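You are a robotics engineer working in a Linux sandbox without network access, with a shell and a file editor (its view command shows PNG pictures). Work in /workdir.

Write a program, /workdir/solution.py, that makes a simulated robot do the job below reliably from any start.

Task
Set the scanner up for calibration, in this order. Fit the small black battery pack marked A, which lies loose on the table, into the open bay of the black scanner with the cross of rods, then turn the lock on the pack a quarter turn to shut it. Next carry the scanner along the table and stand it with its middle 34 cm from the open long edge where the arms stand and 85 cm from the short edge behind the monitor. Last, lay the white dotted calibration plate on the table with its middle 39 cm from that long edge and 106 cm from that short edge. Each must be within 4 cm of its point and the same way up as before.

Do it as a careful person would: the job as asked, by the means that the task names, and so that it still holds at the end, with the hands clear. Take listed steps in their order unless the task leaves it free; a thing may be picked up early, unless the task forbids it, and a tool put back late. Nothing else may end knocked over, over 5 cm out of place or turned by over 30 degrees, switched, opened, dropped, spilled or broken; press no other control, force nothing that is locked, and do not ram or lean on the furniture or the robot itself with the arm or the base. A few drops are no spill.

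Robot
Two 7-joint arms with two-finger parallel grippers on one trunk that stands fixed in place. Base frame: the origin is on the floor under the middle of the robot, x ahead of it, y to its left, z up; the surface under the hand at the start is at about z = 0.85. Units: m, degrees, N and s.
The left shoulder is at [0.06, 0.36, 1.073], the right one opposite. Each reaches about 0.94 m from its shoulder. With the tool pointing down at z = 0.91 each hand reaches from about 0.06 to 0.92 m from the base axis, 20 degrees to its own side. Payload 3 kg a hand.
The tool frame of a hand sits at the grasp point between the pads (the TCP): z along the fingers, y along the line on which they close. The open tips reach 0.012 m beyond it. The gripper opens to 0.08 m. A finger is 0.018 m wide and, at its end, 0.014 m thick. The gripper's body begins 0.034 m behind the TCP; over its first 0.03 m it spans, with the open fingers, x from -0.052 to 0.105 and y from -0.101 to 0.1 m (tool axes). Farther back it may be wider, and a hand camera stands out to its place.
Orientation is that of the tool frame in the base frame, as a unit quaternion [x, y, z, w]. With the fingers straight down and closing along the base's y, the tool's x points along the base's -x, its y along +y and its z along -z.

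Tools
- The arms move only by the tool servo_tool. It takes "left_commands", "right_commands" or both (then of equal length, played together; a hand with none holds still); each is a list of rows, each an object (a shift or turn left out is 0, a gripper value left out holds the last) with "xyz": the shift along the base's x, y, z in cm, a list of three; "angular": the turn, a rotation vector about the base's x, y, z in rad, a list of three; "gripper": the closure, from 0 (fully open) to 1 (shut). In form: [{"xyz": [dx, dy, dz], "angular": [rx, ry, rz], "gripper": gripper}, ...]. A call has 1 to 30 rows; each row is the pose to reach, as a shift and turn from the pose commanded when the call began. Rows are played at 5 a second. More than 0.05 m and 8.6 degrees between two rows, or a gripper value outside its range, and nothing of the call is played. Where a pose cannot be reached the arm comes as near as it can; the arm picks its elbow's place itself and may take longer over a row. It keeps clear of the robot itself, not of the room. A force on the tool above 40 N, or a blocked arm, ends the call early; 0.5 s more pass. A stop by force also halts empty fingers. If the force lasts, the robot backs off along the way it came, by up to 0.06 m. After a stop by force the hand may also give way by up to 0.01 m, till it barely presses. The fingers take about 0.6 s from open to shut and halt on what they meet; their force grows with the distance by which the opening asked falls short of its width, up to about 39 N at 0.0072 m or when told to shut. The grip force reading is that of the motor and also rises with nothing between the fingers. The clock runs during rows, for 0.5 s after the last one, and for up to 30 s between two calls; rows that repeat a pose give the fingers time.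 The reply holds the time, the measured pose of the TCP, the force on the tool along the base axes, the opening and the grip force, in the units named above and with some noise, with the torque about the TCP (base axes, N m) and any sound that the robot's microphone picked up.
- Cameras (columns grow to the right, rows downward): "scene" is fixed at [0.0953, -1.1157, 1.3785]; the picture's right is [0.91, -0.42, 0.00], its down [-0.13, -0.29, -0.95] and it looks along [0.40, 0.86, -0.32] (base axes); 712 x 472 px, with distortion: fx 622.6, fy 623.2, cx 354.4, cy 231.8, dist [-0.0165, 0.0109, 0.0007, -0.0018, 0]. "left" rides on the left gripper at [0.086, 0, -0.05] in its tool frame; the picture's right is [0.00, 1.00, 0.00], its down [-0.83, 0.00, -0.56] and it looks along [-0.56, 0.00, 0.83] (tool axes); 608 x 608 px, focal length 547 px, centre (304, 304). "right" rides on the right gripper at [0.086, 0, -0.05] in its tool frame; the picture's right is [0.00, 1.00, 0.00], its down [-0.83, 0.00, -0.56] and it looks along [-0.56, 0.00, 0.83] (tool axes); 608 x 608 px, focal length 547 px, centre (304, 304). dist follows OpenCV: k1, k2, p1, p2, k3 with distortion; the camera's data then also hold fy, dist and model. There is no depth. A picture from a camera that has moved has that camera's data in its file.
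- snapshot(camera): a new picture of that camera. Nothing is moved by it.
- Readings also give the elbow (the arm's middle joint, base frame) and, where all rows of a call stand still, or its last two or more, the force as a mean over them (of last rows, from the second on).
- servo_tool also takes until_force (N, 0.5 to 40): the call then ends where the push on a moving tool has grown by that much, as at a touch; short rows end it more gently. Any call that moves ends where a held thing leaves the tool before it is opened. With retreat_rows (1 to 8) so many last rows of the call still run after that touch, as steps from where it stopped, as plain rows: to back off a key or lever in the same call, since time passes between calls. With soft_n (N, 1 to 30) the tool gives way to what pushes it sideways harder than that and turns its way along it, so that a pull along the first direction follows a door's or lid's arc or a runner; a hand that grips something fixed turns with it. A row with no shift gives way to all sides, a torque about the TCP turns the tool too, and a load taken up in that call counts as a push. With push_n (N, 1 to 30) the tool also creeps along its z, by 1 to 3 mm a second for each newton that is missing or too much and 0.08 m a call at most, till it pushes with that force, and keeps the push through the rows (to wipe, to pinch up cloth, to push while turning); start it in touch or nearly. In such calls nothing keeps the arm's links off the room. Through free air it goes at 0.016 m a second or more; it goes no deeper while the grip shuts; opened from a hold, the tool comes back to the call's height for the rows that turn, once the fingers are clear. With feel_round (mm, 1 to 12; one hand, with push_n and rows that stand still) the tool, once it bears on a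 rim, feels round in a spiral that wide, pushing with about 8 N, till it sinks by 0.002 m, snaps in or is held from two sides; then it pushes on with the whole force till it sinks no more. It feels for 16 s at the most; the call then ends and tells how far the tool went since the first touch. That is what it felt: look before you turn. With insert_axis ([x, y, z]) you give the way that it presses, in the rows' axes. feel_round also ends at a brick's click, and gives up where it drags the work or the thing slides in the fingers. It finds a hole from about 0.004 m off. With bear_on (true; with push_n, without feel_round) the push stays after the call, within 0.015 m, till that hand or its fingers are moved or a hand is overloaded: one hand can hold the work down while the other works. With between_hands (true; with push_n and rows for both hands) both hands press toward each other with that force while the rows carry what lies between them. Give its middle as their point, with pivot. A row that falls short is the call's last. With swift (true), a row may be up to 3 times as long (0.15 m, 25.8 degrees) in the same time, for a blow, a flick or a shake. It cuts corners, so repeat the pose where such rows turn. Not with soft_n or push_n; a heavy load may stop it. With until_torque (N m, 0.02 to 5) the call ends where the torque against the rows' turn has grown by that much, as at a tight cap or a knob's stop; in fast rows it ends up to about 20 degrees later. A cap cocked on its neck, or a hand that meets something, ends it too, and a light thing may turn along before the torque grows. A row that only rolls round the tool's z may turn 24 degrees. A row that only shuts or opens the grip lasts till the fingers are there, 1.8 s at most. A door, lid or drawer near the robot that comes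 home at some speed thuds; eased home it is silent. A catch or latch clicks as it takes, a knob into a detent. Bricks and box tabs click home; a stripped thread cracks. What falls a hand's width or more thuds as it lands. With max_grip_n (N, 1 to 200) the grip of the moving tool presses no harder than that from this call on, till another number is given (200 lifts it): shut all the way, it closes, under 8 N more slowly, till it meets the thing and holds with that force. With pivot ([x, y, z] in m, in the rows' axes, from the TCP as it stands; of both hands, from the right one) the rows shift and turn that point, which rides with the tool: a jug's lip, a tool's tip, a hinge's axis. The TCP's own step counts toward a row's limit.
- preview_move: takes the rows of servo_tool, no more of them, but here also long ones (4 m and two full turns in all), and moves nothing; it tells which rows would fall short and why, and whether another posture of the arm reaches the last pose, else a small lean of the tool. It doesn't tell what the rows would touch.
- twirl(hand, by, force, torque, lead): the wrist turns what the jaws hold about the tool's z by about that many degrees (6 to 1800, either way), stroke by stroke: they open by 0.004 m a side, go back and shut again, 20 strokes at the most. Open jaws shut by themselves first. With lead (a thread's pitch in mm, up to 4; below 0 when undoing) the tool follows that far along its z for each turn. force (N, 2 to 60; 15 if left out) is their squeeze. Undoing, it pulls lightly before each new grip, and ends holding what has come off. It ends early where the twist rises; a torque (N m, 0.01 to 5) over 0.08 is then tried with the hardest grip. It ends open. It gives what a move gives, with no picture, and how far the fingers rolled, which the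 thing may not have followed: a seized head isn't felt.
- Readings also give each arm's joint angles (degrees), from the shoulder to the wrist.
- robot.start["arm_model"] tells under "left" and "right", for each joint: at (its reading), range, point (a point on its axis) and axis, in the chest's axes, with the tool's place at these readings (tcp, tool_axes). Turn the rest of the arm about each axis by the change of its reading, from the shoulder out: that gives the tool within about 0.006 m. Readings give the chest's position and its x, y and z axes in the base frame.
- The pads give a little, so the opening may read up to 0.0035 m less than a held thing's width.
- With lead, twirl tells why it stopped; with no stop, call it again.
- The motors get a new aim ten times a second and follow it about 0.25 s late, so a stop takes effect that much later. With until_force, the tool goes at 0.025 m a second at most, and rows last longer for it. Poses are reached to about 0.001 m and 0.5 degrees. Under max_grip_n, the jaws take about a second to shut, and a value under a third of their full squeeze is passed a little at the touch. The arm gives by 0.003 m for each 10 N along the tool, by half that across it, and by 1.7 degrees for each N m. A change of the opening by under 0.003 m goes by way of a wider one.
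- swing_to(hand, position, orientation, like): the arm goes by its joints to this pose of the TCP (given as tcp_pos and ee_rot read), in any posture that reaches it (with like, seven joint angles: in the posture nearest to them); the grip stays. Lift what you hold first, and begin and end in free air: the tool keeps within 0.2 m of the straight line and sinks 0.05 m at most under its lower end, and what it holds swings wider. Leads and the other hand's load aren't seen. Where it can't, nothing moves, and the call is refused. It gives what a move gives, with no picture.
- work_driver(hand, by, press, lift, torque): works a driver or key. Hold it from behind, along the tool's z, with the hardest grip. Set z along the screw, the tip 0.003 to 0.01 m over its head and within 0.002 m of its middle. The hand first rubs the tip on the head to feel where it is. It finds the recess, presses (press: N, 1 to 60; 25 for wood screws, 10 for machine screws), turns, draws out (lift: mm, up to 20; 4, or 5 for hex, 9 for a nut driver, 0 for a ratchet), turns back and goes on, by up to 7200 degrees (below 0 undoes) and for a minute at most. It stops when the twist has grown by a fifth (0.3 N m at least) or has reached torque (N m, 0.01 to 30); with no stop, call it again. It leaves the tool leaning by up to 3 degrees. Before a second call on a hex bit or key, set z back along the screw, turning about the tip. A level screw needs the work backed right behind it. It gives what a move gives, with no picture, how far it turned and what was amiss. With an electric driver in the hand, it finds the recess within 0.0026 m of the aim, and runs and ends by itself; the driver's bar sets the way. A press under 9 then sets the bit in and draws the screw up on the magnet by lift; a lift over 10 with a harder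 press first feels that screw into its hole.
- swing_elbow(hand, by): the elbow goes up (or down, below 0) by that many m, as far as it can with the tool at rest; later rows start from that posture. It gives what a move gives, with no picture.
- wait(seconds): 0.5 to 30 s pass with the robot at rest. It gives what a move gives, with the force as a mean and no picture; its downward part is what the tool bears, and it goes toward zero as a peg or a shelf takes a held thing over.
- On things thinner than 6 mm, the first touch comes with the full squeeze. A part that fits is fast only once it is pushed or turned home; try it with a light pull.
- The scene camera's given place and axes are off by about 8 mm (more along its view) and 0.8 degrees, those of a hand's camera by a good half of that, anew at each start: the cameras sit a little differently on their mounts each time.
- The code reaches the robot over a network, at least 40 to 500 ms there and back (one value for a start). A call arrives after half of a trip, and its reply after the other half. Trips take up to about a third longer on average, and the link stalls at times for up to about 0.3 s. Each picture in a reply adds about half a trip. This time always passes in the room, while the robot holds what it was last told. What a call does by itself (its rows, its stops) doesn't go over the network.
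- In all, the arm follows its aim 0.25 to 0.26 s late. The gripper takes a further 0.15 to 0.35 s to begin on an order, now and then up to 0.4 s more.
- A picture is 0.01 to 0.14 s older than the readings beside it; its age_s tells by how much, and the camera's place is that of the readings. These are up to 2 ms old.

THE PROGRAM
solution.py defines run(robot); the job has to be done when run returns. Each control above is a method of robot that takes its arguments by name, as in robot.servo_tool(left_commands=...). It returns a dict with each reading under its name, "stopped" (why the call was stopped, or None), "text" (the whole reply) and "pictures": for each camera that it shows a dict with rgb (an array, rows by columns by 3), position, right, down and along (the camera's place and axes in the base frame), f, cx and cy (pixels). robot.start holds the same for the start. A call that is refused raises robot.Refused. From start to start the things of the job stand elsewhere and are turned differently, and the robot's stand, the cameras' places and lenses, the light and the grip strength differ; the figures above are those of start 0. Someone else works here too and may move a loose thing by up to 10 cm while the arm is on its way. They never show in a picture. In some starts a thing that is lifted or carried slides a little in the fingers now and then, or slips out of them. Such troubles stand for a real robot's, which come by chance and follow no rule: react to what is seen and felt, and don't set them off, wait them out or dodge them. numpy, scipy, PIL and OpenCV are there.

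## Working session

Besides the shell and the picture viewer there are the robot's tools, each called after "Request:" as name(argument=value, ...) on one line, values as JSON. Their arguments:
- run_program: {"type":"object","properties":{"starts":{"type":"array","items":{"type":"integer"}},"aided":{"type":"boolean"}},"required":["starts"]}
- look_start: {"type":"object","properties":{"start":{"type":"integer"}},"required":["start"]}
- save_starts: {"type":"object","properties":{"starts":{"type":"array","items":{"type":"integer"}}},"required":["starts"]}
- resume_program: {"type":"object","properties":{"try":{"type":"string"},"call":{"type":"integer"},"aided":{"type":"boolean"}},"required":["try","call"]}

Start 0 reads:
time: 0.0
left_tcp_pos: [0.6372, 0.2784, 1.1828]
left_ee_rot: [0.0, 1.0, 0.0, 0.0]
left_force: [0.1, 0.3, -0.2]
left_ft_torque: [-0.02, -0.01, 0.02]
left_width: 0.0803
left_grip_force: 0.1
left_joint angles: [4.3, 3.6, 3.9, 97.6, -0.3, 78.8, 8.2]
left_elbow: [0.164, 0.3499, 1.3805]
right_tcp_pos: [0.6202, -0.1352, 1.232]
right_ee_rot: [0.0, 1.0, 0.0, 0.0]
right_force: [-0.2, -0.2, -0.1]
right_ft_torque: [-0.02, -0.02, -0.04]
right_width: 0.0801
right_grip_force: 0.0
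right_joint angles: [17.5, 8.5, 4.9, 84.0, -0.7, 87.5, 22.3]
right_elbow: [0.1803, -0.3125, 1.3728]
chest position: [-0.0002, 0.0, 1.073]
chest axes: [[1.0, 0.0, 0.0], [0.0, 1.0, 0.0], [0.0, 0.0, 1.0]]
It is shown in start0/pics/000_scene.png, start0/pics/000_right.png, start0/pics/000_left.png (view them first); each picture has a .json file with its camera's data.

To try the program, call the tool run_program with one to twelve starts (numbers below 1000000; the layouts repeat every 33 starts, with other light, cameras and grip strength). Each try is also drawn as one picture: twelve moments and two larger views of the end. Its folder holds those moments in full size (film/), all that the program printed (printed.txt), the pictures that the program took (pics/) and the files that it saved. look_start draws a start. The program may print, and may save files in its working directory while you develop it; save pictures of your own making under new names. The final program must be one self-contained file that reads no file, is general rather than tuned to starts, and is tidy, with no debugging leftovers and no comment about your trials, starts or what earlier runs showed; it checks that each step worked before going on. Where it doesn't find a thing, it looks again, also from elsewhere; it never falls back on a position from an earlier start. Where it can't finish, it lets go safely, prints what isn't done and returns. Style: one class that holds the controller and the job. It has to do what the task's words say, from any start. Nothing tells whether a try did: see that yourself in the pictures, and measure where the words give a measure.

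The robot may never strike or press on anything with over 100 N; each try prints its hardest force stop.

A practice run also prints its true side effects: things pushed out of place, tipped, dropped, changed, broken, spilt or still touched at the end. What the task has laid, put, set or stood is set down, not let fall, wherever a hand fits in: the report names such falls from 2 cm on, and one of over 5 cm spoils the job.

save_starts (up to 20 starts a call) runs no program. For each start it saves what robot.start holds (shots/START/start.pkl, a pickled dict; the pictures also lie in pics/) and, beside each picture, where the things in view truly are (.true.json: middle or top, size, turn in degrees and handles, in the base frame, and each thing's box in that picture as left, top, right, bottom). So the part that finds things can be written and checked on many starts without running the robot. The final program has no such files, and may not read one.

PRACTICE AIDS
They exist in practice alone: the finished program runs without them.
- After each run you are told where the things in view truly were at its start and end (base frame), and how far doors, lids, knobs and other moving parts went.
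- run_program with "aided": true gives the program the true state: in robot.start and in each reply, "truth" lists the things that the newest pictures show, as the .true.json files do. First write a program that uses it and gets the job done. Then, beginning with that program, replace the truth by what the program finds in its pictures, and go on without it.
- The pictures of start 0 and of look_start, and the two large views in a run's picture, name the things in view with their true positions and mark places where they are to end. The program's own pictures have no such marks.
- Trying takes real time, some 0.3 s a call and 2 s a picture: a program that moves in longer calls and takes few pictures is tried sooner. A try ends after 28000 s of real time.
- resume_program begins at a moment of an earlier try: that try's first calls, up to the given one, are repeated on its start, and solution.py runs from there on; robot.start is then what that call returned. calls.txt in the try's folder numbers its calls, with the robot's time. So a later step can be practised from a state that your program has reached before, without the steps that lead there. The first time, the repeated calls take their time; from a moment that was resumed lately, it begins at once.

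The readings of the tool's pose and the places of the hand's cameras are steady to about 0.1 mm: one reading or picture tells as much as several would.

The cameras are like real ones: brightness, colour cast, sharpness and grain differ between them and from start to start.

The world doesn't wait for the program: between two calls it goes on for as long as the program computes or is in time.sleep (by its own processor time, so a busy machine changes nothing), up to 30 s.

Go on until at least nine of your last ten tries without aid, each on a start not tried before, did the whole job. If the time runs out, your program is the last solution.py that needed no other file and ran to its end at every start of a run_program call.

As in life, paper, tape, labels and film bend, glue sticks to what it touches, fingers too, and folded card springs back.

```bash
cd /workdir; ls -laR . | head -50; cat start0/pics/*.json; nproc; free -g; python -V
```

```text
.:
total 16
drwxr-xr-x  4 agent agent 4096 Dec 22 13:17 .
drwxr-xr-x 22 root  root  4096 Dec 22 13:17 ..
drwxr-xr-x  2 agent agent 4096 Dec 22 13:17 pics
drwxr-xr-x  3 agent agent 4096 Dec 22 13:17 start0

./pics:
total 8
drwxr-xr-x 2 agent agent 4096 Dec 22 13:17 .
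drwxr-xr-x 4 agent agent 4096 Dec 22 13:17 ..

./start0:
total 12
drwxr-xr-x 3 agent agent 4096 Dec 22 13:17 .
drwxr-xr-x 4 agent agent 4096 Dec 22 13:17 ..
drwxr-xr-x 2 agent agent 4096 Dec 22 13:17 pics

./start0/pics:
total 1248
drwxr-xr-x 2 agent agent   4096 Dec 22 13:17 .
drwxr-xr-x 3 agent agent   4096 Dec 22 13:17 ..
-rw-r--r-- 1 agent agent    195 Jan  1  1970 000_left.json
-rw-r--r-- 1 agent agent 417708 Jan  1  1970 000_left.png
-rw-r--r-- 1 agent agent    195 Jan  1  1970 000_right.json
-rw-r--r-- 1 agent agent 396983 Jan  1  1970 000_right.png
-rw-r--r-- 1 agent agent    278 Jan  1  1970 000_scene.json
-rw-r--r-- 1 agent agent 441221 Jan  1  1970 000_scene.png
{"position": [0.5508, 0.2777, 1.2327], "right": [0.0015, 1.0, 0.0017], "down": [0.8272, -0.0021, 0.5619], "along": [0.5619, 0.0006, -0.8272], "f": 546.8, "cx": 304.0, "cy": 304.0, "age_s": 0.087}{"position": [0.535, -0.1346, 1.2813], "right": [0.0012, 1.0, 0.0015], "down": [0.8273, -0.0018, 0.5617], "along": [0.5617, 0.0006, -0.8273], "f": 546.8, "cx": 304.0, "cy": 304.0, "age_s": 0.085}{"position": [0.0953, -1.1157, 1.3785], "right": [0.9073, -0.4205, 0.0], "down": [-0.1342, -0.2896, -0.9477], "along": [0.3985, 0.8598, -0.3192], "f": 622.6, "cx": 354.4, "cy": 231.8, "fy": 623.2, "dist": [-0.0165, 0.0109, 0.0007, -0.0018, 0], "model": "radial", "age_s": 0.091}2
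               total        used        free      shared  buff/cache   available
Mem:               3           0           3           0           0           3
Swap:              0           0           0
Python 3.13.15
```

View /workdir/start0/pics/000_scene.png

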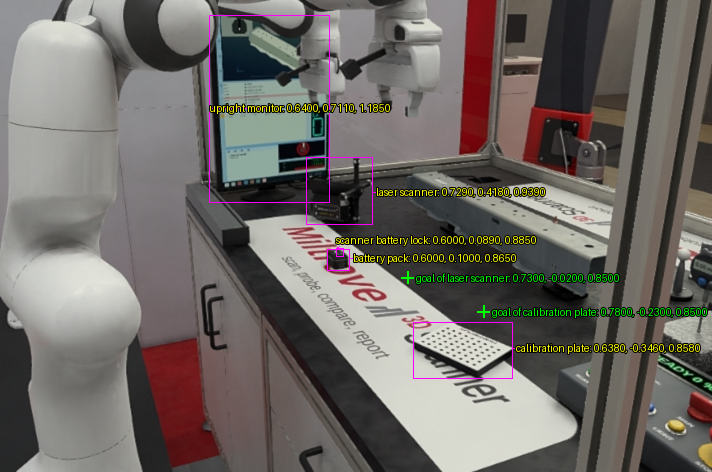

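View /workdir/start0/pics/000_right.png

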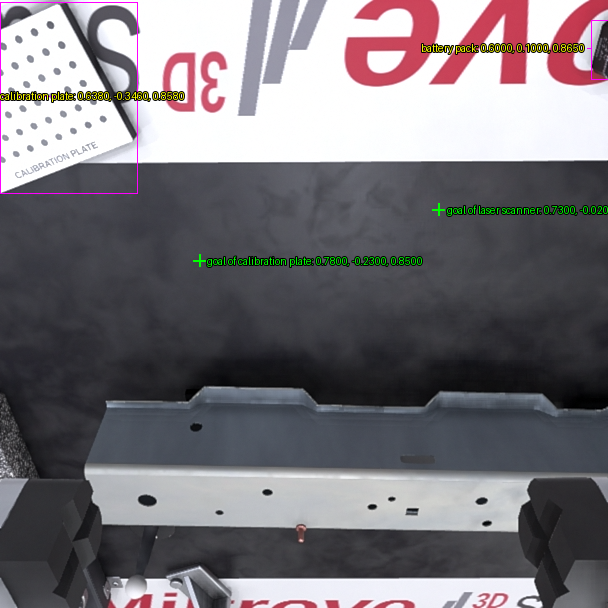

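View /workdir/start0/pics/000_left.png

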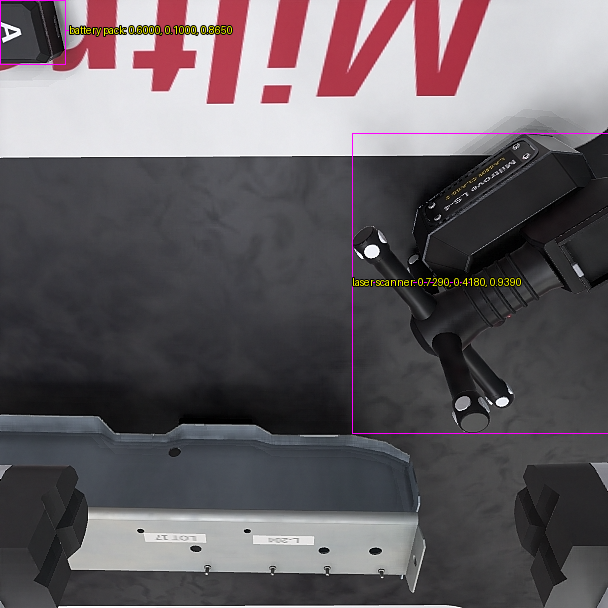

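Request:
save_starts(starts=[0,1,2,3,4,5,6,7,8,9,10,11,12,13,14,15,16,17,18,19])

```text
shots/0: start.pkl, pics/000_scene.true.json, pics/000_right.true.json, pics/000_left.true.json
shots/1: start.pkl, pics/000_scene.true.json, pics/000_right.true.json, pics/000_left.true.json
shots/2: start.pkl, pics/000_scene.true.json, pics/000_right.true.json, pics/000_left.true.json
shots/3: start.pkl, pics/000_scene.true.json, pics/000_right.true.json, pics/000_left.true.json
shots/4: start.pkl, pics/000_scene.true.json, pics/000_right.true.json, pics/000_left.true.json
shots/5: start.pkl, pics/000_scene.true.json, pics/000_right.true.json, pics/000_left.true.json
shots/6: start.pkl, pics/000_scene.true.json, pics/000_right.true.json, pics/000_left.true.json
shots/7: start.pkl, pics/000_scene.true.json, pics/000_right.true.json, pics/000_left.true.json
shots/8: start.pkl, pics/000_scene.true.json, pics/000_right.true.json, pics/000_left.true.json
shots/9: start.pkl, pics/000_scene.true.json, pics/000_right.true.json, pics/000_left.true.json
shots/10: start.pkl, pics/000_scene.true.json, pics/000_right.true.json, pics/000_left.true.json
shots/11: start.pkl, pics/000_scene.true.json, pics/000_right.true.json, pics/000_left.true.json
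shots/12: start.pkl, pics/000_scene.true.json, pics/000_right.true.json, pics/000_left.true.json
shots/13: start.pkl, pics/000_scene.true.json, pics/000_right.true.json, pics/000_left.true.json
shots/14: start.pkl, pics/000_scene.true.json, pics/000_right.true.json, pics/000_left.true.json
shots/15: start.pkl, pics/000_scene.true.json, pics/000_right.true.json, pics/000_left.true.json
shots/16: start.pkl, pics/000_scene.true.json, pics/000_right.true.json, pics/000_left.true.json
shots/17: start.pkl, pics/000_scene.true.json, pics/000_right.true.json, pics/000_left.true.json
shots/18: start.pkl, pics/000_scene.true.json, pics/000_right.true.json, pics/000_left.true.json
shots/19: start.pkl, pics/000_scene.true.json, pics/000_right.true.json, pics/000_left.true.json
```

```bash
cd /workdir; ls shots/0 shots/0/pics; cat shots/0/pics/*.true.json; python -c "
import pickle
d=pickle.load(open('shots/0/start.pkl','rb'))
for k,v in d.items():
    if k=='pictures':
        for c,p in v.items(): print(c,{a:(b if a!='rgb' else b.shape) for a,b in p.items()})
    else: print(k,repr(v))
"; pip list 2>/dev/null
```

```text
shots/0:
pics
start.pkl

shots/0/pics:
000_left.json
000_left.png
000_left.true.json
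000_right.json
000_right.png
000_right.true.json
000_scene.json
000_scene.png
000_scene.true.json
{"time_s": 0.0, "things": [{"name": "laser scanner", "centre": [0.729, 0.418, 0.939], "size": [0.174, 0.159, 0.179], "yaw": 40.0, "tilt": 0, "foot_top_z": [0.85, 1.029], "box": [352, 133, 608, 433]}, {"name": "scanner battery lock", "centre": [0.6, 0.089, 0.885], "handles": [[0.6, 0.089, 0.887]], "moves": "turns", "axis": [0.0, 0.0, 1.0], "pivot": [0.6, 0.089, 0.88], "now": 90.0, "shut_open": [0.0, 90.0]}, {"name": "scanning table middle", "top": [0.775, -0.07, 0.85], "size": [0.23, 0.54], "yaw": 0.0}, {"name": "calibration plate", "centre": [0.638, -0.346, 0.858], "size": [0.13, 0.1, 0.016], "yaw": 110.0, "tilt": 0, "foot_top_z": [0.85, 0.866]}, {"name": "scanning table near end", "top": [0.78, -0.23, 0.85], "size": [0.2, 0.22], "yaw": 0.0}, {"name": "battery pack", "centre": [0.6, 0.1, 0.865], "size": [0.036, 0.05, 0.03], "yaw": 0.0, "tilt": 0, "foot_top_z": [0.85, 0.88], "box": [0, 0, 65, 64]}, {"name": "upright monitor", "centre": [0.64, 0.711, 1.185], "size": [0.37, 0.168, 0.671], "yaw": 0.0, "tilt": 0, "foot_top_z": [0.85, 1.521]}]}{"time_s": 0.0, "things": [{"name": "laser scanner", "centre": [0.729, 0.418, 0.939], "size": [0.174, 0.159, 0.179], "yaw": 40.0, "tilt": 0, "foot_top_z": [0.85, 1.029]}, {"name": "scanner battery lock", "centre": [0.6, 0.089, 0.885], "handles": [[0.6, 0.089, 0.887]], "moves": "turns", "axis": [0.0, 0.0, 1.0], "pivot": [0.6, 0.089, 0.88], "now": 90.0, "shut_open": [0.0, 90.0]}, {"name": "scanning table middle", "top": [0.775, -0.07, 0.85], "size": [0.23, 0.54], "yaw": 0.0}, {"name": "calibration plate", "centre": [0.638, -0.346, 0.858], "size": [0.13, 0.1, 0.016], "yaw": 110.0, "tilt": 0, "foot_top_z": [0.85, 0.866], "box": [0, 2, 137, 193]},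 {"name": "scanning table near end", "top": [0.78, -0.23, 0.85], "size": [0.2, 0.22], "yaw": 0.0}, {"name": "battery pack", "centre": [0.6, 0.1, 0.865], "size": [0.036, 0.05, 0.03], "yaw": 0.0, "tilt": 0, "foot_top_z": [0.85, 0.88], "box": [591, 20, 608, 79]}, {"name": "upright monitor", "centre": [0.64, 0.711, 1.185], "size": [0.37, 0.168, 0.671], "yaw": 0.0, "tilt": 0, "foot_top_z": [0.85, 1.521]}]}{"time_s": 0.0, "things": [{"name": "laser scanner", "centre": [0.729, 0.418, 0.939], "size": [0.174, 0.159, 0.179], "yaw": 40.0, "tilt": 0, "foot_top_z": [0.85, 1.029], "box": [306, 157, 372, 224]}, {"name": "scanner battery lock", "centre": [0.6, 0.089, 0.885], "handles": [[0.6, 0.089, 0.887]], "moves": "turns", "axis": [0.0, 0.0, 1.0], "pivot": [0.6, 0.089, 0.88], "now": 90.0, "shut_open": [0.0, 90.0], "box": [336, 248, 343, 256]}, {"name": "scanning table middle", "top": [0.775, -0.07, 0.85], "size": [0.23, 0.54], "yaw": 0.0}, {"name": "calibration plate", "centre": [0.638, -0.346, 0.858], "size": [0.13, 0.1, 0.016], "yaw": 110.0, "tilt": 0, "foot_top_z": [0.85, 0.866], "box": [413, 322, 512, 378]}, {"name": "scanning table near end", "top": [0.78, -0.23, 0.85], "size": [0.2, 0.22], "yaw": 0.0}, {"name": "battery pack", "centre": [0.6, 0.1, 0.865], "size": [0.036, 0.05, 0.03], "yaw": 0.0, "tilt": 0, "foot_top_z": [0.85, 0.88], "box": [327, 249, 349, 270]}, {"name": "upright monitor", "centre": [0.64, 0.711, 1.185], "size": [0.37, 0.168, 0.671], "yaw": 0.0, "tilt": 0, "foot_top_z": [0.85, 1.521], "box": [209, 15, 329, 202]}]}stopped None
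text 'time: 0.0\nleft_tcp_pos: [0.6372, 0.2784, 1.1828]\nleft_ee_rot: [0.0, 1.0, 0.0, 0.0]\nleft_force: [0.1, 0.3, -0.2]\nleft_ft_torque: [-0.02, -0.01, 0.02]\nleft_width: 0.0803\nleft_grip_force: 0.1\nleft_joint angles: [4.3, 3.6, 3.9, 97.6, -0.3, 78.8, 8.2]\nleft_elbow: [0.164, 0.3499, 1.3805]\nright_tcp_pos: [0.6202, -0.1352, 1.232]\nright_ee_rot: [0.0, 1.0, 0.0, 0.0]\nright_force: [-0.2, -0.2, -0.1]\nright_ft_torque: [-0.02, -0.02, -0.04]\nright_width: 0.0801\nright_grip_force: 0.0\nright_joint angles: [17.5, 8.5, 4.9, 84.0, -0.7, 87.5, 22.3]\nright_elbow: [0.1803, -0.3125, 1.3728]\nchest position: [-0.0002, 0.0, 1.073]\nchest axes: [[1.0, 0.0, 0.0], [0.0, 1.0, 0.0], [0.0, 0.0, 1.0]]'
time 0.0
left_tcp_pos [0.6372, 0.2784, 1.1828]
left_ee_rot [0.0, 1.0, 0.0, 0.0]
left_force [0.1, 0.3, -0.2]
left_ft_torque [-0.02, -0.01, 0.02]
left_width 0.0803
left_grip_force 0.1
left_joint angles [4.3, 3.6, 3.9, 97.6, -0.3, 78.8, 8.2]
left_elbow [0.164, 0.3499, 1.3805]
right_tcp_pos [0.6202, -0.1352, 1.232]
right_ee_rot [0.0, 1.0, 0.0, 0.0]
right_force [-0.2, -0.2, -0.1]
right_ft_torque [-0.02, -0.02, -0.04]
right_width 0.0801
right_grip_force 0.0
right_joint angles [17.5, 8.5, 4.9, 84.0, -0.7, 87.5, 22.3]
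right_elbow [0.1803, -0.3125, 1.3728]
chest position [-0.0002, 0.0, 1.073]
chest axes [[1.0, 0.0, 0.0], [0.0, 1.0, 0.0], [0.0, 0.0, 1.0]]
scene {'position': array([ 0.0953, -1.1157,  1.3785]), 'right': array([ 0.9073, -0.4205,  0.    ]), 'down': array([-0.1342, -0.2896, -0.9477]), 'along': array([ 0.3985,  0.8598, -0.3192]), 'f': 622.6, 'cx': 354.4, 'cy': 231.8, 'fy': 623.2, 'dist': array([-0.0165,  0.0109,  0.0007, -0.0018,  0.    ]), 'model': 'radial', 'age_s': 0.091, 'rgb': (472, 712, 3)}
right {'position': array([ 0.535 , -0.1346,  1.2813]), 'right': array([0.0012, 1.    , 0.0015]), 'down': array([ 0.8273, -0.0018,  0.5617]), 'along': array([ 5.617e-01,  6.000e-04, -8.273e-01]), 'f': 546.8, 'cx': 304.0, 'cy': 304.0, 'age_s': 0.085, 'rgb': (608, 608, 3)}
left {'position': array([0.5508, 0.2777, 1.2327]), 'right': array([0.0015, 1.    , 0.0017]), 'down': array([ 0.8272, -0.0021,  0.5619]), 'along': array([ 5.619e-01,  6.000e-04, -8.272e-01]), 'f': 546.8, 'cx': 304.0, 'cy': 304.0, 'age_s': 0.087, 'rgb': (608, 608, 3)}
arm_model {'left': {'at': [4.26, 3.62, 3.94, 97.57, -0.25, 78.82, 8.23], 'range': [[-164.0, 164.0], [-99.0, 99.0], [-164.0, 164.0], [6.0, 174.0], [-164.0, 164.0], [-33.0, 179.0], [-209.0, 119.0]], 'point': [[0.06, 0.36, 0.0], [0.06, 0.36, 0.0], [0.0799, 0.3585, 0.3154], [0.1614, 0.3468, 0.3102], [0.5501, 0.2909, 0.3167], [0.5501, 0.2909, 0.3167], [0.6372, 0.2783, 0.2097]], 'axis': [[0.0, 0.0, -1.0], [0.0742, 0.9972, 0.0], [-0.063, 0.0047, -0.998], [0.1424, 0.9898, -0.0043], [-0.9709, 0.1405, 0.1939], [0.1432, 0.9897, 0.0], [0.0, 0.0, 1.0]], 'slides': [False, False, False, False, False, False, False], 'tcp': [0.6372, 0.2783, 0.1097], 'tool_axes': [[-1.0, 0.0, 0.0], [0.0, 1.0, 0.0], [0.0, 0.0, -1.0]]}, 'right': {'at': [17.5, 8.5, 4.86, 84.05, -0.72, 87.48, 22.34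], 'range': [[-164.0, 164.0], [-99.0, 99.0], [-164.0, 164.0], [6.0, 174.0], [-164.0, 164.0], [-33.0, 179.0], [-209.0, 119.0]], 'point': [[0.06, -0.36, 0.0], [0.06, -0.36, 0.0], [0.1046, -0.346, 0.3125], [0.18, -0.3148, 0.3004], [0.5386, -0.1686, 0.3659], [0.5386, -0.1686, 0.3659], [0.62, -0.1352, 0.2589]], 'axis': [[0.0, 0.0, 1.0], [-0.3007, 0.9537, 0.0], [0.141, 0.0445, 0.989], [-0.3795, 0.9251, 0.0125], [0.9241, 0.3797, -0.0439], [-0.3801, 0.925, 0.0], [0.0, 0.0001, -1.0]], 'slides': [False, False, False, False, False, False, False], 'tcp': [0.62, -0.1352, 0.1589], 'tool_axes': [[-1.0, 0.0, 0.0], [0.0, 1.0, 0.0001], [0.0, 0.0001, -1.0]]}}
```

Request:
save_starts(starts=[20,21,22,23,24,25,26,27,28,29,30,31,32,33,34,35,66])

```text
shots/20: start.pkl, pics/000_scene.true.json, pics/000_right.true.json, pics/000_left.true.json
shots/21: start.pkl, pics/000_scene.true.json, pics/000_right.true.json, pics/000_left.true.json
shots/22: start.pkl, pics/000_scene.true.json, pics/000_right.true.json, pics/000_left.true.json
shots/23: start.pkl, pics/000_scene.true.json, pics/000_right.true.json, pics/000_left.true.json
shots/24: start.pkl, pics/000_scene.true.json, pics/000_right.true.json, pics/000_left.true.json
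shots/25: start.pkl, pics/000_scene.true.json, pics/000_right.true.json, pics/000_left.true.json
shots/26: start.pkl, pics/000_scene.true.json, pics/000_right.true.json, pics/000_left.true.json
shots/27: start.pkl, pics/000_scene.true.json, pics/000_right.true.json, pics/000_left.true.json
shots/28: start.pkl, pics/000_scene.true.json, pics/000_right.true.json, pics/000_left.true.json
shots/29: start.pkl, pics/000_scene.true.json, pics/000_right.true.json, pics/000_left.true.json
shots/30: start.pkl, pics/000_scene.true.json, pics/000_right.true.json, pics/000_left.true.json
shots/31: start.pkl, pics/000_scene.true.json, pics/000_right.true.json, pics/000_left.true.json
shots/32: start.pkl, pics/000_scene.true.json, pics/000_right.true.json, pics/000_left.true.json
shots/33: start.pkl, pics/000_scene.true.json, pics/000_right.true.json, pics/000_left.true.json
shots/34: start.pkl, pics/000_scene.true.json, pics/000_right.true.json, pics/000_left.true.json
shots/35: start.pkl, pics/000_scene.true.json, pics/000_right.true.json, pics/000_left.true.json
shots/66: start.pkl, pics/000_scene.true.json, pics/000_right.true.json, pics/000_left.true.json
```

```bash
cd /workdir; python -c "
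import numpy, scipy, cv2, PIL; print(numpy.__version__, scipy.__version__, cv2.__version__, PIL.__version__)
try:
    import matplotlib; print('mpl')
except Exception as e: print(e)
"; which gcc g++ cc; cat > tab.py <<'E'
import json,pickle,glob,os
for s in sorted(int(x) for x in os.listdir('shots')):
    T={}
    for c in ['scene','left','right']:
        for t in json.load(open(f'shots/{s}/pics/000_{c}.true.json'))['things']: T[t['name']]=t
    d=pickle.load(open(f'shots/{s}/start.pkl','rb'))
    o=f'{s:2d} '
    for n in ['laser scanner','battery pack','calibration plate','upright monitor']:
        t=T.get(n)
        o+= f"{n.split()[-1][:4]} {t['centre']} {t['yaw']} | " if t else 'none|'
    t=T['scanning table middle']; o+=f"tab {t['top']} {t['yaw']}"
    print(o, T['scanner battery lock']['now'], [k for k in T if k not in ['laser scanner','battery pack','calibration plate','upright monitor','scanning table middle','scanning table near end','scanner battery lock']])
    print('      ',d['left_tcp_pos'],d['right_tcp_pos'],d['left_ee_rot'],d['pictures']['scene']['position'],d['pictures']['scene']['f'],d['pictures']['left']['f'],d['pictures']['left']['rgb'].shape,T['laser scanner']['size'],T['battery pack']['size'],T['calibration plate']['size'])
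E
python tab.py
```

```text
2.3.5 1.16.1 4.12.0 12.3.0
No module named 'matplotlib'
 0 scan [0.729, 0.418, 0.939] 40.0 | pack [0.6, 0.1, 0.865] 0.0 | plat [0.638, -0.346, 0.858] 110.0 | moni [0.64, 0.711, 1.185] 0.0 | tab [0.775, -0.07, 0.85] 0.0 90.0 []
       [0.6372, 0.2784, 1.1828] [0.6202, -0.1352, 1.232] [0.0, 1.0, 0.0, 0.0] [ 0.0953 -1.1157  1.3785] 622.6 546.8 (608, 608, 3) [0.174, 0.159, 0.179] [0.036, 0.05, 0.03] [0.13, 0.1, 0.016]
 1 scan [0.765, 0.38, 0.939] -38.0 | pack [0.55, 0.05, 0.865] 0.0 | plat [0.533, -0.451, 0.858] -99.0 | moni [0.59, 0.661, 1.185] 0.0 | tab [0.725, -0.12, 0.85] 0.0 90.0 ['scan button', 'mode dial']
       [0.4888, 0.2072, 1.2684] [0.6326, -0.2874, 1.1777] [0.0, 1.0, 0.0, 0.0] [-0.067   0.7388  1.3031] 622.6 546.8 (608, 608, 3) [0.174, 0.159, 0.179] [0.036, 0.05, 0.03] [0.13, 0.1, 0.016]
 2 scan [0.649, 0.4, 0.939] 166.0 | pack [0.55, 0.1, 0.865] 0.0 | plat [0.79, -0.329, 0.858] 89.0 | none|tab [0.725, -0.07, 0.85] 0.0 90.0 []
       [0.5668, 0.237, 1.2316] [0.583, -0.2388, 1.2268] [0.0, 1.0, 0.0, 0.0] [1.2212 0.6622 1.4094] 622.6 546.8 (608, 608, 3) [0.174, 0.159, 0.179] [0.036, 0.05, 0.03] [0.13, 0.1, 0.016]
 3 scan [0.703, 0.417, 0.939] 92.0 | pack [0.6, 0.1, 0.865] 0.0 | plat [0.658, -0.249, 0.858] -177.0 | moni [0.64, 0.711, 1.185] 0.0 | tab [0.775, -0.07, 0.85] 0.0 90.0 []
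       [0.5833, 0.2628, 1.1749] [0.5688, -0.2097, 1.1972] [0.0, 1.0, 0.0, 0.0] [ 0.8395 -0.7938  1.2249] 495.5 546.8 (608, 608, 3) [0.174, 0.159, 0.179] [0.036, 0.05, 0.03] [0.13, 0.1, 0.016]
 4 scan [0.651, 0.353, 0.939] 43.0 | pack [0.55, 0.05, 0.865] 0.0 | plat [0.519, -0.394, 0.858] 124.0 | none|tab [0.725, -0.12, 0.85] 0.0 90.0 []
       [0.4602, 0.154, 1.2561] [0.5638, -0.2583, 1.198] [0.0, 1.0, 0.0, 0.0] [-0.1239 -1.0935  1.3255] 622.6 546.8 (608, 608, 3) [0.174, 0.159, 0.179] [0.036, 0.05, 0.03] [0.13, 0.1, 0.016]
 5 scan [0.775, 0.38, 0.939] -86.0 | pack [0.6, 0.05, 0.865] 0.0 | plat [0.846, -0.445, 0.858] -116.0 | none|tab [0.775, -0.12, 0.85] 0.0 90.0 []
       [0.5407, 0.1888, 1.2491] [0.4975, -0.2502, 1.2066] [0.0, 1.0, 0.0, 0.0] [ 0.6767 -0.9503  1.4298] 424.4 546.8 (608, 608, 3) [0.174, 0.159, 0.179] [0.036, 0.05, 0.03] [0.13, 0.1, 0.016]
 6 scan [0.758, 0.38, 0.939] -57.0 | pack [0.6, 0.05, 0.865] 0.0 | plat [0.663, -0.389, 0.858] -114.0 | moni [0.64, 0.661, 1.185] 0.0 | tab [0.775, -0.12, 0.85] 0.0 90.0 []
       [0.5368, 0.2142, 1.2303] [0.5255, -0.2618, 1.2079] [0.0, 1.0, 0.0, 0.0] [ 1.0698 -0.8288  1.3053] 538.4 546.8 (608, 608, 3) [0.174, 0.159, 0.179] [0.036, 0.05, 0.03] [0.13, 0.1, 0.016]
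 7 scan [0.717, 0.353, 0.939] -66.0 | pack [0.6, 0.05, 0.865] 0.0 | plat [0.677, -0.287, 0.858] 139.0 | moni [0.64, 0.661, 1.185] 0.0 | tab [0.775, -0.12, 0.85] 0.0 90.0 []
       [0.4877, 0.2221, 1.2579] [0.6131, -0.2162, 1.2299] [0.0, 1.0, 0.0, 0.0] [ 0.8675 -0.7967  1.3696] 441.9 546.8 (608, 608, 3) [0.174, 0.159, 0.179] [0.036, 0.05, 0.03] [0.13, 0.1, 0.016]
 8 scan [0.67, 0.33, 0.939] -165.0 | pack [0.55, 0.05, 0.865] 0.0 | plat [0.722, -0.423, 0.858] 133.0 | moni [0.59, 0.661, 1.185] 0.0 | tab [0.725, -0.12, 0.85] 0.0 90.0 []
       [0.5669, 0.2238, 1.1648] [0.5611, -0.1882, 1.1878] [0.0, 1.0, 0.0, 0.0] [ 0.0326 -0.758   1.379 ] 610.8 546.8 (608, 608, 3) [0.174, 0.159, 0.179] [0.036, 0.05, 0.03] [0.13, 0.1, 0.016]
 9 scan [0.79, 0.374, 0.939] 75.0 | pack [0.65, 0.1, 0.865] 0.0 | plat [0.65, -0.442, 0.858] -1.0 | moni [0.69, 0.711, 1.185] 0.0 | tab [0.825, -0.07, 0.85] 0.0 90.0 []
       [0.5552, 0.2791, 1.1968] [0.6437, -0.2482, 1.2588] [0.0, 1.0, 0.0, 0.0] [ 1.0207 -0.8628  1.3707] 504.5 546.8 (608, 608, 3) [0.174, 0.159, 0.179] [0.036, 0.05, 0.03] [0.13, 0.1, 0.016]
10 scan [0.781, 0.333, 0.939] 95.0 | pack [0.6, 0.05, 0.865] 0.0 | plat [0.699, -0.461, 0.858] 45.0 | moni [0.64, 0.661, 1.185] 0.0 | tab [0.775, -0.12, 0.85] 0.0 90.0 []
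       [0.5513, 0.2896, 1.1648] [0.4718, -0.2272, 1.2441] [0.0, 1.0, 0.0, 0.0] [ 0.0398 -0.7699  1.4189] 570.0 546.8 (608, 608, 3) [0.174, 0.159, 0.179] [0.036, 0.05, 0.03] [0.13, 0.1, 0.016]
11 scan [0.669, 0.363, 0.939] 64.0 | pack [0.55, 0.05, 0.865] 0.0 | plat [0.585, -0.282, 0.858] 39.0 | moni [0.59, 0.661, 1.185] 0.0 | tab [0.725, -0.12, 0.85] 0.0 90.0 []
       [0.6088, 0.2215, 1.2433] [0.5635, -0.2556, 1.1599] [0.0, 1.0, 0.0, 0.0] [ 0.1803 -0.7458  1.3561] 522.1 546.8 (608, 608, 3) [0.174, 0.159, 0.179] [0.036, 0.05, 0.03] [0.13, 0.1, 0.016]
12 scan [0.716, 0.383, 0.939] -76.0 | pack [0.6, 0.05, 0.865] 0.0 | plat [0.598, -0.374, 0.858] 99.0 | moni [0.64, 0.661, 1.185] 0.0 | tab [0.775, -0.12, 0.85] 0.0 90.0 []
       [0.5717, 0.3079, 1.2139] [0.5579, -0.2083, 1.2009] [0.0, 1.0, 0.0, 0.0] [ 0.777  -0.906   1.2258] 524.5 546.8 (608, 608, 3) [0.174, 0.159, 0.179] [0.036, 0.05, 0.03] [0.13, 0.1, 0.016]
13 scan [0.745, 0.415, 0.939] -12.0 | pack [0.6, 0.1, 0.865] 0.0 | plat [0.542, -0.432, 0.858] 21.0 | moni [0.64, 0.711, 1.185] 0.0 | tab [0.775, -0.07, 0.85] 0.0 90.0 []
       [0.6068, 0.3128, 1.1739] [0.5493, -0.1703, 1.2322] [0.0, 1.0, 0.0, 0.0] [ 1.0387 -0.8792  1.3007] 594.6 546.8 (608, 608, 3) [0.174, 0.159, 0.179] [0.036, 0.05, 0.03] [0.13, 0.1, 0.016]
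14 scan [0.746, 0.404, 0.939] -161.0 | none|plat [0.689, -0.337, 0.858] -94.0 | none|tab [0.775, -0.07, 0.85] 0.0 90.0 []which: no gcc in (/usr/local/sbin:/usr/local/bin:/usr/sbin:/usr/bin:/sbin:/bin)
which: no g++ in (/usr/local/sbin:/usr/local/bin:/usr/sbin:/usr/bin:/sbin:/bin)
which: no cc in (/usr/local/sbin:/usr/local/bin:/usr/sbin:/usr/bin:/sbin:/bin)
Traceback (most recent call last):
  File "/workdir/tab.py", line 13, in <module>
    print('      ',d['left_tcp_pos'],d['right_tcp_pos'],d['left_ee_rot'],d['pictures']['scene']['position'],d['pictures']['scene']['f'],d['pictures']['left']['f'],d['pictures']['left']['rgb'].shape,T['laser scanner']['size'],T['battery pack']['size'],T['calibration plate']['size'])
                                                                                                                                                                                                                                 ~^^^^^^^^^^^^^^^^
KeyError: 'battery pack'
```

```bash
cd /workdir; sed -i "s/,T\['laser scanner'\]\['size'\].*$/)/" tab.py; python tab.py | tail -n +29 | cut -c1-220; python - <<'E'
from PIL import Image
for k in range(3):
    W=Image.new('RGB',(4*475,3*315))
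    for i in range(12):
        s=k*12+i
        im=Image.open(f'/workdir/shots/{s}/pics/000_scene.png').resize((475,315))
        W.paste(im,((i%4)*475,(i//4)*315))
    W.save(f'/workdir/pics/m_scene{k}.png')
E
```

```text
14 scan [0.746, 0.404, 0.939] -161.0 | none|plat [0.689, -0.337, 0.858] -94.0 | none|tab [0.775, -0.07, 0.85] 0.0 90.0 []
       [0.4427, 0.2687, 1.2582] [0.5942, -0.2618, 1.1934] [0.0, 1.0, 0.0, 0.0] [ 0.0319 -0.6572  1.3141] 574.9 546.8 (608, 608, 3)
15 scan [0.725, 0.337, 0.939] -36.0 | pack [0.6, 0.05, 0.865] 0.0 | plat [0.765, -0.477, 0.86] -79.0 | moni [0.64, 0.661, 1.185] 0.0 | tab [0.775, -0.12, 0.85] 0.0 90.0 ['scan button']
       [0.5627, 0.2778, 1.2012] [0.5963, -0.2753, 1.179] [0.0, 1.0, 0.0, 0.0] [-0.0268  0.6818  1.2252] 622.6 546.8 (608, 608, 3)
16 scan [0.759, 0.362, 0.939] -126.0 | pack [0.6, 0.05, 0.865] 0.0 | plat [0.701, -0.469, 0.858] -106.0 | moni [0.64, 0.661, 1.185] 0.0 | tab [0.775, -0.12, 0.85] 0.0 90.0 []
       [0.5553, 0.26, 1.2131] [0.5552, -0.1903, 1.208] [0.0, 1.0, 0.0, 0.0] [ 0.5601 -1.0176  1.2946] 485.4 546.8 (608, 608, 3)
17 scan [0.768, 0.295, 0.939] -20.0 | pack [0.6, 0.0, 0.865] 0.0 | plat [0.663, -0.439, 0.858] -44.0 | none|tab [0.775, -0.17, 0.85] 0.0 90.0 []
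       [0.5041, 0.1476, 1.2483] [0.6135, -0.304, 1.1919] [0.0, 1.0, 0.0, 0.0] [ 0.0267 -0.7822  1.312 ] 549.3 546.8 (608, 608, 3)
18 scan [0.774, 0.35, 0.939] 108.0 | pack [0.6, 0.05, 0.865] 0.0 | plat [0.809, -0.467, 0.858] -35.0 | none|tab [0.775, -0.12, 0.85] 0.0 90.0 []
       [0.5473, 0.1931, 1.2164] [0.5604, -0.1917, 1.1678] [0.0, 1.0, 0.0, 0.0] [ 1.3446 -0.667   1.3732] 513.5 546.8 (608, 608, 3)
19 scan [0.764, 0.37, 0.939] -90.0 | pack [0.65, 0.05, 0.865] 0.0 | plat [0.822, -0.375, 0.858] 46.0 | moni [0.69, 0.661, 1.185] 0.0 | tab [0.825, -0.12, 0.85] 0.0 90.0 []
       [0.5881, 0.2352, 1.195] [0.4622, -0.2357, 1.1928] [0.0, 1.0, 0.0, 0.0] [ 1.1754 -1.0754  1.5739] 622.6 546.8 (608, 608, 3)
20 scan [0.667, 0.346, 0.939] -155.0 | pack [0.55, 0.05, 0.865] 0.0 | plat [0.593, -0.283, 0.858] -49.0 | moni [0.59, 0.661, 1.185] 0.0 | tab [0.725, -0.12, 0.85] 0.0 90.0 []
       [0.5358, 0.199, 1.2544] [0.5176, -0.234, 1.2273] [0.0, 1.0, 0.0, 0.0] [ 0.2119 -0.7586  1.3611] 482.9 546.8 (608, 608, 3)
21 scan [0.746, 0.339, 0.939] 39.0 | pack [0.6, 0.05, 0.865] 0.0 | plat [0.818, -0.407, 0.858] 29.0 | none|tab [0.775, -0.12, 0.85] 0.0 90.0 []
       [0.4548, 0.1696, 1.2548] [0.5001, -0.2455, 1.1647] [0.0, 1.0, 0.0, 0.0] [-0.0617 -0.66    1.2786] 622.6 546.8 (608, 608, 3)
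22 scan [0.705, 0.294, 0.939] -119.0 | pack [0.6, 0.0, 0.865] 0.0 | plat [0.689, -0.326, 0.858] 90.0 | moni [0.64, 0.611, 1.185] 0.0 | tab [0.775, -0.17, 0.85] 0.0 90.0 []
       [0.5549, 0.1669, 1.2006] [0.5796, -0.2659, 1.2506] [0.0, 1.0, 0.0, 0.0] [ 0.1013 -0.7313  1.3143] 544.4 546.8 (608, 608, 3)
23 scan [0.751, 0.313, 0.939] 38.0 | pack [0.6, 0.0, 0.865] 0.0 | plat [0.875, -0.449, 0.858] -167.0 | moni [0.64, 0.611, 1.185] 0.0 | tab [0.775, -0.17, 0.85] 0.0 90.0 []
       [0.642, 0.2441, 1.2484] [0.5454, -0.2136, 1.1773] [0.0, 1.0, 0.0, 0.0] [ 0.0559 -0.7942  1.2249] 622.6 546.8 (608, 608, 3)
24 scan [0.768, 0.419, 0.939] 109.0 | pack [0.6, 0.1, 0.865] 0.0 | plat [0.55, -0.342, 0.858] 178.0 | moni [0.64, 0.711, 1.185] 0.0 | tab [0.775, -0.07, 0.85] 0.0 90.0 []
       [0.606, 0.298, 1.2154] [0.495, -0.1593, 1.2065] [0.0, 1.0, 0.0, 0.0] [ 1.0231 -1.0957  1.5323] 622.6 546.8 (608, 608, 3)
25 scan [0.725, 0.379, 0.939] -30.0 | none|plat [0.868, -0.299, 0.858] 106.0 | moni [0.64, 0.661, 1.185] 0.0 | tab [0.775, -0.12, 0.85] 0.0 90.0 []
       [0.5876, 0.3301, 1.2613] [0.598, -0.2729, 1.23] [0.0, 1.0, 0.0, 0.0] [ 1.3692 -0.9399  1.445 ] 622.6 546.8 (608, 608, 3)
26 scan [0.763, 0.368, 0.939] 140.0 | pack [0.6, 0.05, 0.865] 0.0 | plat [0.722, -0.434, 0.858] 176.0 | moni [0.64, 0.661, 1.185] 0.0 | tab [0.775, -0.12, 0.85] 0.0 90.0 []
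       [0.4748, 0.2504, 1.2042] [0.5655, -0.207, 1.2113] [0.0, 1.0, 0.0, 0.0] [ 1.2719 -0.7011  1.3323] 547.9 546.8 (608, 608, 3)
27 scan [0.751, 0.419, 0.939] -137.0 | pack [0.6, 0.1, 0.865] 0.0 | plat [0.892, -0.335, 0.858] 114.0 | none|tab [0.775, -0.07, 0.85] 0.0 90.0 []
       [0.4627, 0.262, 1.2012] [0.5472, -0.2241, 1.2659] [0.0, 1.0, 0.0, 0.0] [ 0.0068 -0.6297  1.3117] 622.6 546.8 (608, 608, 3)
28 scan [0.757, 0.388, 0.939] -149.0 | pack [0.6, 0.1, 0.865] 0.0 | plat [0.616, -0.285, 0.858] -113.0 | none|tab [0.775, -0.07, 0.85] 0.0 90.0 []
       [0.4583, 0.2933, 1.2155] [0.5339, -0.1995, 1.1682] [0.0, 1.0, 0.0, 0.0] [1.412  0.542  1.2535] 622.6 546.8 (608, 608, 3)
29 scan [0.81, 0.402, 0.939] 27.0 | none|plat [0.668, -0.355, 0.858] -20.0 | none|tab [0.825, -0.07, 0.85] 0.0 90.0 []
       [0.4745, 0.256, 1.2623] [0.5444, -0.1754, 1.2251] [0.0, 1.0, 0.0, 0.0] [ 0.1745 -0.737   1.3689] 510.2 546.8 (608, 608, 3)
30 scan [0.724, 0.375, 0.939] 114.0 | pack [0.6, 0.05, 0.865] 0.0 | plat [0.668, -0.401, 0.858] 155.0 | none|tab [0.775, -0.12, 0.85] 0.0 90.0 []
       [0.5218, 0.1777, 1.2464] [0.6455, -0.2397, 1.2176] [0.0, 1.0, 0.0, 0.0] [ 1.1468 -0.7782  1.2648] 565.8 546.8 (608, 608, 3)
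31 scan [0.7, 0.329, 0.939] 57.0 | pack [0.55, 0.05, 0.865] 0.0 | plat [0.655, -0.323, 0.858] 158.0 | moni [0.59, 0.661, 1.185] 0.0 | tab [0.725, -0.12, 0.85] 0.0 90.0 []
       [0.5904, 0.2543, 1.2192] [0.5463, -0.1903, 1.2451] [0.0, 1.0, -0.001, 0.0] [ 0.013  -0.6749  1.3034] 622.6 546.8 (608, 608, 3)
32 scan [0.681, 0.404, 0.939] 133.0 | pack [0.55, 0.1, 0.865] 0.0 | plat [0.626, -0.263, 0.858] 121.0 | moni [0.59, 0.711, 1.185] 0.0 | tab [0.725, -0.07, 0.85] 0.0 90.0 ['pressed steel rail']
       [0.5279, 0.3203, 1.199] [0.5982, -0.1275, 1.1844] [0.0, 1.0, 0.0, 0.0] [ 0.7306 -0.756   1.4207] 430.0 546.8 (608, 608, 3)
33 scan [0.729, 0.418, 0.939] 40.0 | pack [0.6, 0.1, 0.865] 0.0 | plat [0.638, -0.346, 0.858] 110.0 | moni [0.64, 0.711, 1.185] 0.0 | tab [0.775, -0.07, 0.85] 0.0 90.0 ['scan button']
       [0.6105, 0.3184, 1.1823] [0.6374, -0.2526, 1.2197] [0.0, 1.0, 0.0, 0.0] [ 0.2429 -0.7815  1.3818] 458.4 546.8 (608, 608, 3)
34 scan [0.765, 0.38, 0.939] -38.0 | pack [0.55, 0.05, 0.865] 0.0 | plat [0.533, -0.451, 0.858] -99.0 | moni [0.59, 0.661, 1.185] 0.0 | tab [0.725, -0.12, 0.85] 0.0 90.0 []
       [0.5635, 0.2414, 1.1785] [0.461, -0.2303, 1.2172] [0.0, 1.0, 0.0, 0.0] [ 1.3053 -0.6855  1.3725] 536.9 546.8 (608, 608, 3)
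35 scan [0.649, 0.4, 0.939] 166.0 | none|plat [0.79, -0.329, 0.858] 89.0 | moni [0.59, 0.711, 1.185] 0.0 | tab [0.725, -0.07, 0.85] 0.0 90.0 ['scan button']
       [0.5765, 0.3195, 1.2688] [0.5733, -0.2476, 1.2217] [0.0, 1.0, 0.0, 0.0] [-0.0673  0.6969  1.3686] 622.6 546.8 (608, 608, 3)
66 scan [0.729, 0.418, 0.939] 40.0 | pack [0.6, 0.1, 0.865] 0.0 | plat [0.638, -0.346, 0.858] 110.0 | moni [0.64, 0.711, 1.185] 0.0 | tab [0.775, -0.07, 0.85] 0.0 90.0 []
       [0.5541, 0.3465, 1.2126] [0.5698, -0.2041, 1.2683] [0.0, 1.0, 0.0, 0.0] [ 0.0254 -0.675   1.3011] 539.8 546.8 (608, 608, 3)
```

View /workdir/pics/m_scene0.png

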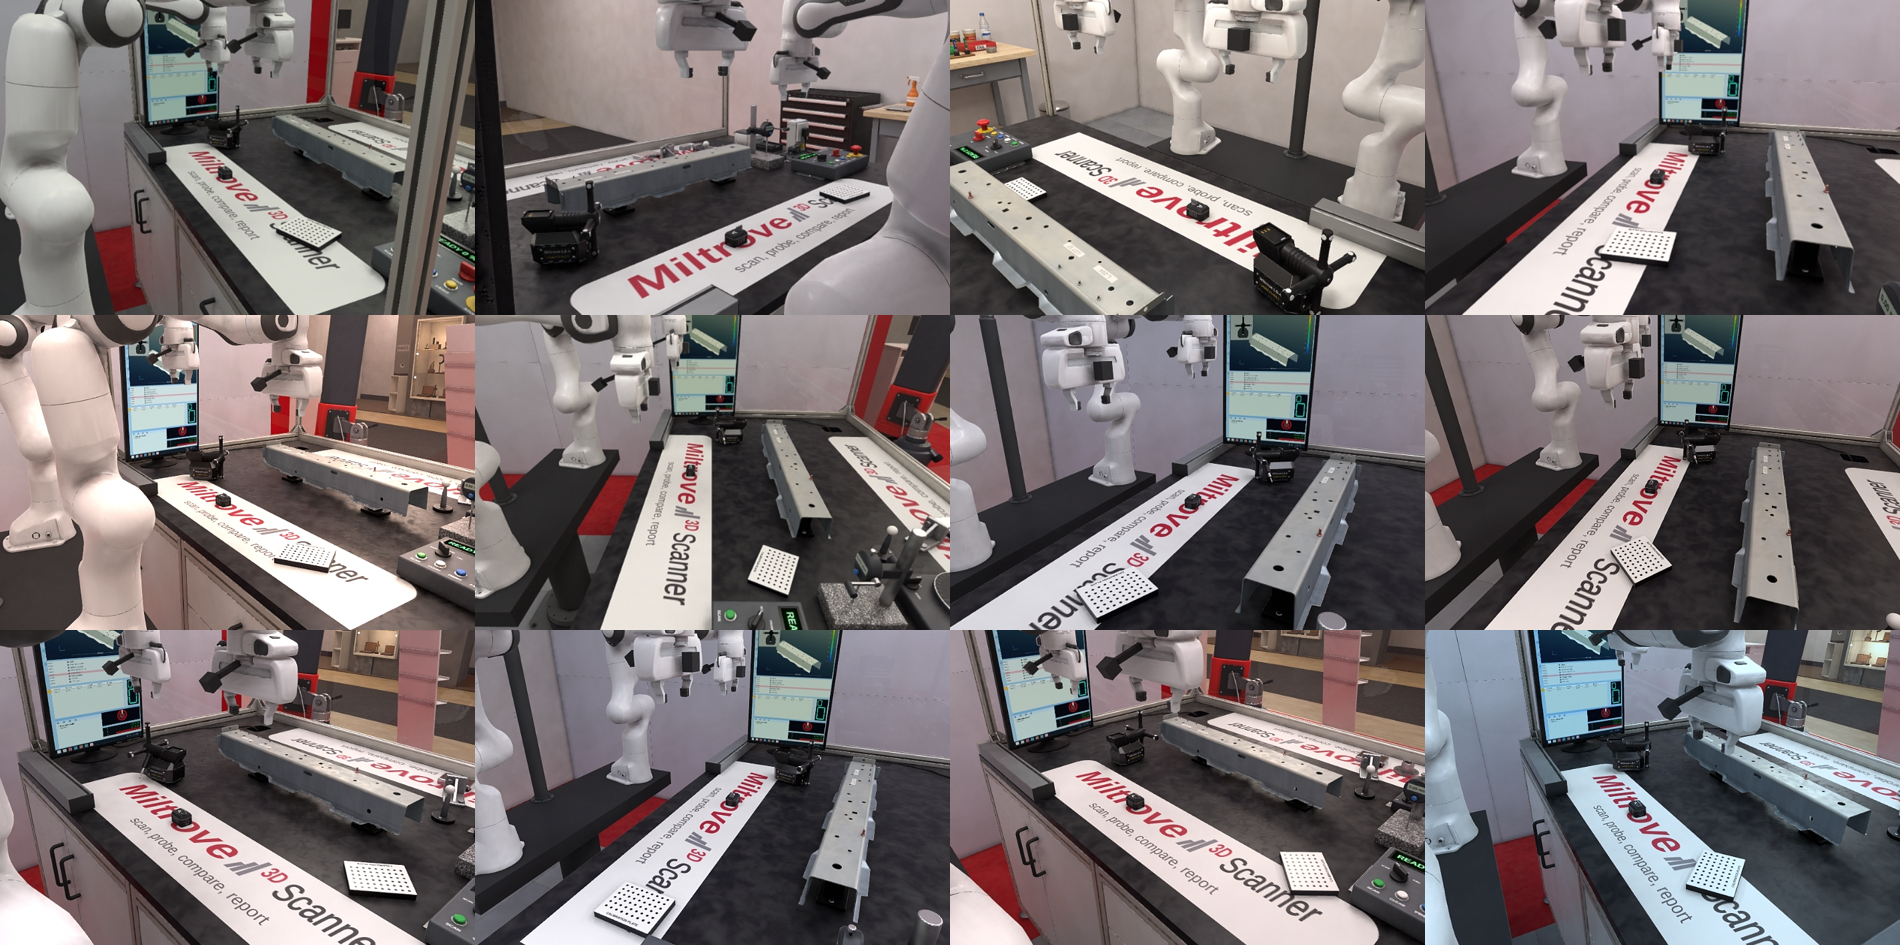

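```bash
cd /workdir; mkdir -p dev; cat > dev/base.py <<'E'
import numpy as np, cv2, pickle, time
from scipy.spatial.transform import Rotation as Rot
CAM_P=np.array([0.086,0,-0.05])
CAM_R=np.array([[0,1,0],[-0.8272,0,-0.5619],[-0.5619,0,0.8272]]).T
def unit(v):
    v=np.asarray(v,float); return v/np.linalg.norm(v)
def down(yaw=0):
    return Rot.from_euler('z',yaw,degrees=True).as_matrix()@np.diag([-1.,1,-1])
def look(eye,target,dn):
    a=unit(np.subtract(target,eye)); d=unit(np.asarray(dn,float)-a*np.dot(a,dn)); r=np.cross(d,a)
    R=np.c_[r,d,a]@CAM_R.T
    R=Rot.from_matrix(R).as_matrix()
    return np.asarray(eye)-R@CAM_P,R
class B:
    def __init__(s,robot):
        s.r=robot; s.last=robot.start; s.n=0; s.log=[]
        s.cmd={h:s.pose(h) for h in('left','right')}
    def pose(s,h):
        return np.array(s.last[h+'_tcp_pos']),Rot.from_quat(s.last[h+'_ee_rot']).as_matrix()
    def rows(s,h,p,R,step=0.04,ang=7,grip=None,hold=0):
        p0,R0=s.cmd[h]
        d=np.asarray(p)-p0; w=Rot.from_matrix(R@R0.T).as_rotvec()
        n=int(max(1,np.ceil(np.linalg.norm(d)/step),np.ceil(np.degrees(np.linalg.norm(w))/ang)))
        n=min(n,30-hold)
        rows=[{'xyz':list(d*100*min(i+1,n)/n),'angular':list(w*min(i+1,n)/n)} for i in range(n+hold)]
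        if grip is not None:
            for r in rows: r['gripper']=grip
        return rows
    def move(s,h,p=None,R=None,step=0.04,ang=7,grip=None,hold=0,quiet=False,**kw):
        if p is None: p=s.cmd[h][0]
        if R is None: R=s.cmd[h][1]
        s.last=s.r.servo_tool(**{h+'_commands':s.rows(h,p,R,step,ang,grip,hold)},**kw)
        q,Q=s.pose(h)
        e=np.linalg.norm(q-p); ea=np.degrees(Rot.from_matrix(Q@R.T).magnitude())
        if not quiet: print(f"t={s.last['time']} {h} to {np.round(p,4)} got {q} err {e*1000:.1f}mm {ea:.2f}deg F {s.last[h+'_force']} T {s.last[h+'_ft_torque']} w {s.last[h+'_width']} g {s.last[h+'_grip_force']} q {s.last[h+'_joint angles']} stop {s.last['stopped']} pics {list(s.last.get('pictures',{}))}")
        s.cmd[h]=(np.asarray(p,float),R) if not s.last['stopped'] and e<0.004 and not ('push_n' in kw or 'soft_n' in kw) else (q,Q)
        return s.last
    def snap(s,c,name=None):
        o=s.r.snapshot(camera=c); s.last=o if 'left_tcp_pos' in o else s.last
        pic=dict(o['pictures'][c])
        if c!='scene': pic['tcp']=s.pose(c)
        pic['truth']=o.get('truth'); pic['cam']=c
        name=name or f's{s.n:02d}'; s.n+=1
        pickle.dump(pic,open(name+'.pkl','wb'))
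        return pic
E
cat > dev/e1.py <<'E'
def run(robot):
    b=B(robot)
    sc=np.array([0.729,0.418,0.94])
    for eye,dn in [((0.55,0.40,1.2),(1,0,0)),((0.68,0.40,1.25),(1,0,0)),((0.72,0.25,1.2),(0,1,0)),((0.58,0.25,1.12),(1,1,0)),((0.85,0.30,1.2),(-1,1,0))]:
        o=b.move('left',*look(eye,sc,dn),hold=1); b.snap('left')
    print(o['text'])
    b.move('left',[0.6,0.25,1.2],down(60))
    b.move('right',[0.55,-0.35,1.2],down(0))
    pk=np.array([0.6,0.1,0.87])
    for eye,dn in [((0.5,0.1,1.03),(1,0,0)),((0.58,0.1,1.03),(1,0,0)),((0.6,0.22,1.0),(0,-1,0))]:
        o=b.move('left',*look(eye,pk,dn),hold=1); b.snap('left')
    b.move('left',[0.5,0.3,1.2],down(0))
    b.move('left',*look((0.42,0.35,1.35),(0.45,0.65,0.85),(0,1,0)),hold=1); b.snap('left')
    pl=np.array([0.638,-0.346,0.86])
    for eye,dn in [((0.6,-0.35,1.1),(1,0,0)),((0.42,-0.35,0.95),(1,0,0))]:
        o=b.move('right',*look(eye,pl,dn),hold=1); p=b.snap('right')
    print(b.last['text'])
    print(robot.preview_move(right_commands=[{'xyz':[60,0,0]}]))
E
cat dev/base.py dev/e1.py > solution.py
```

```text
(no output)
```

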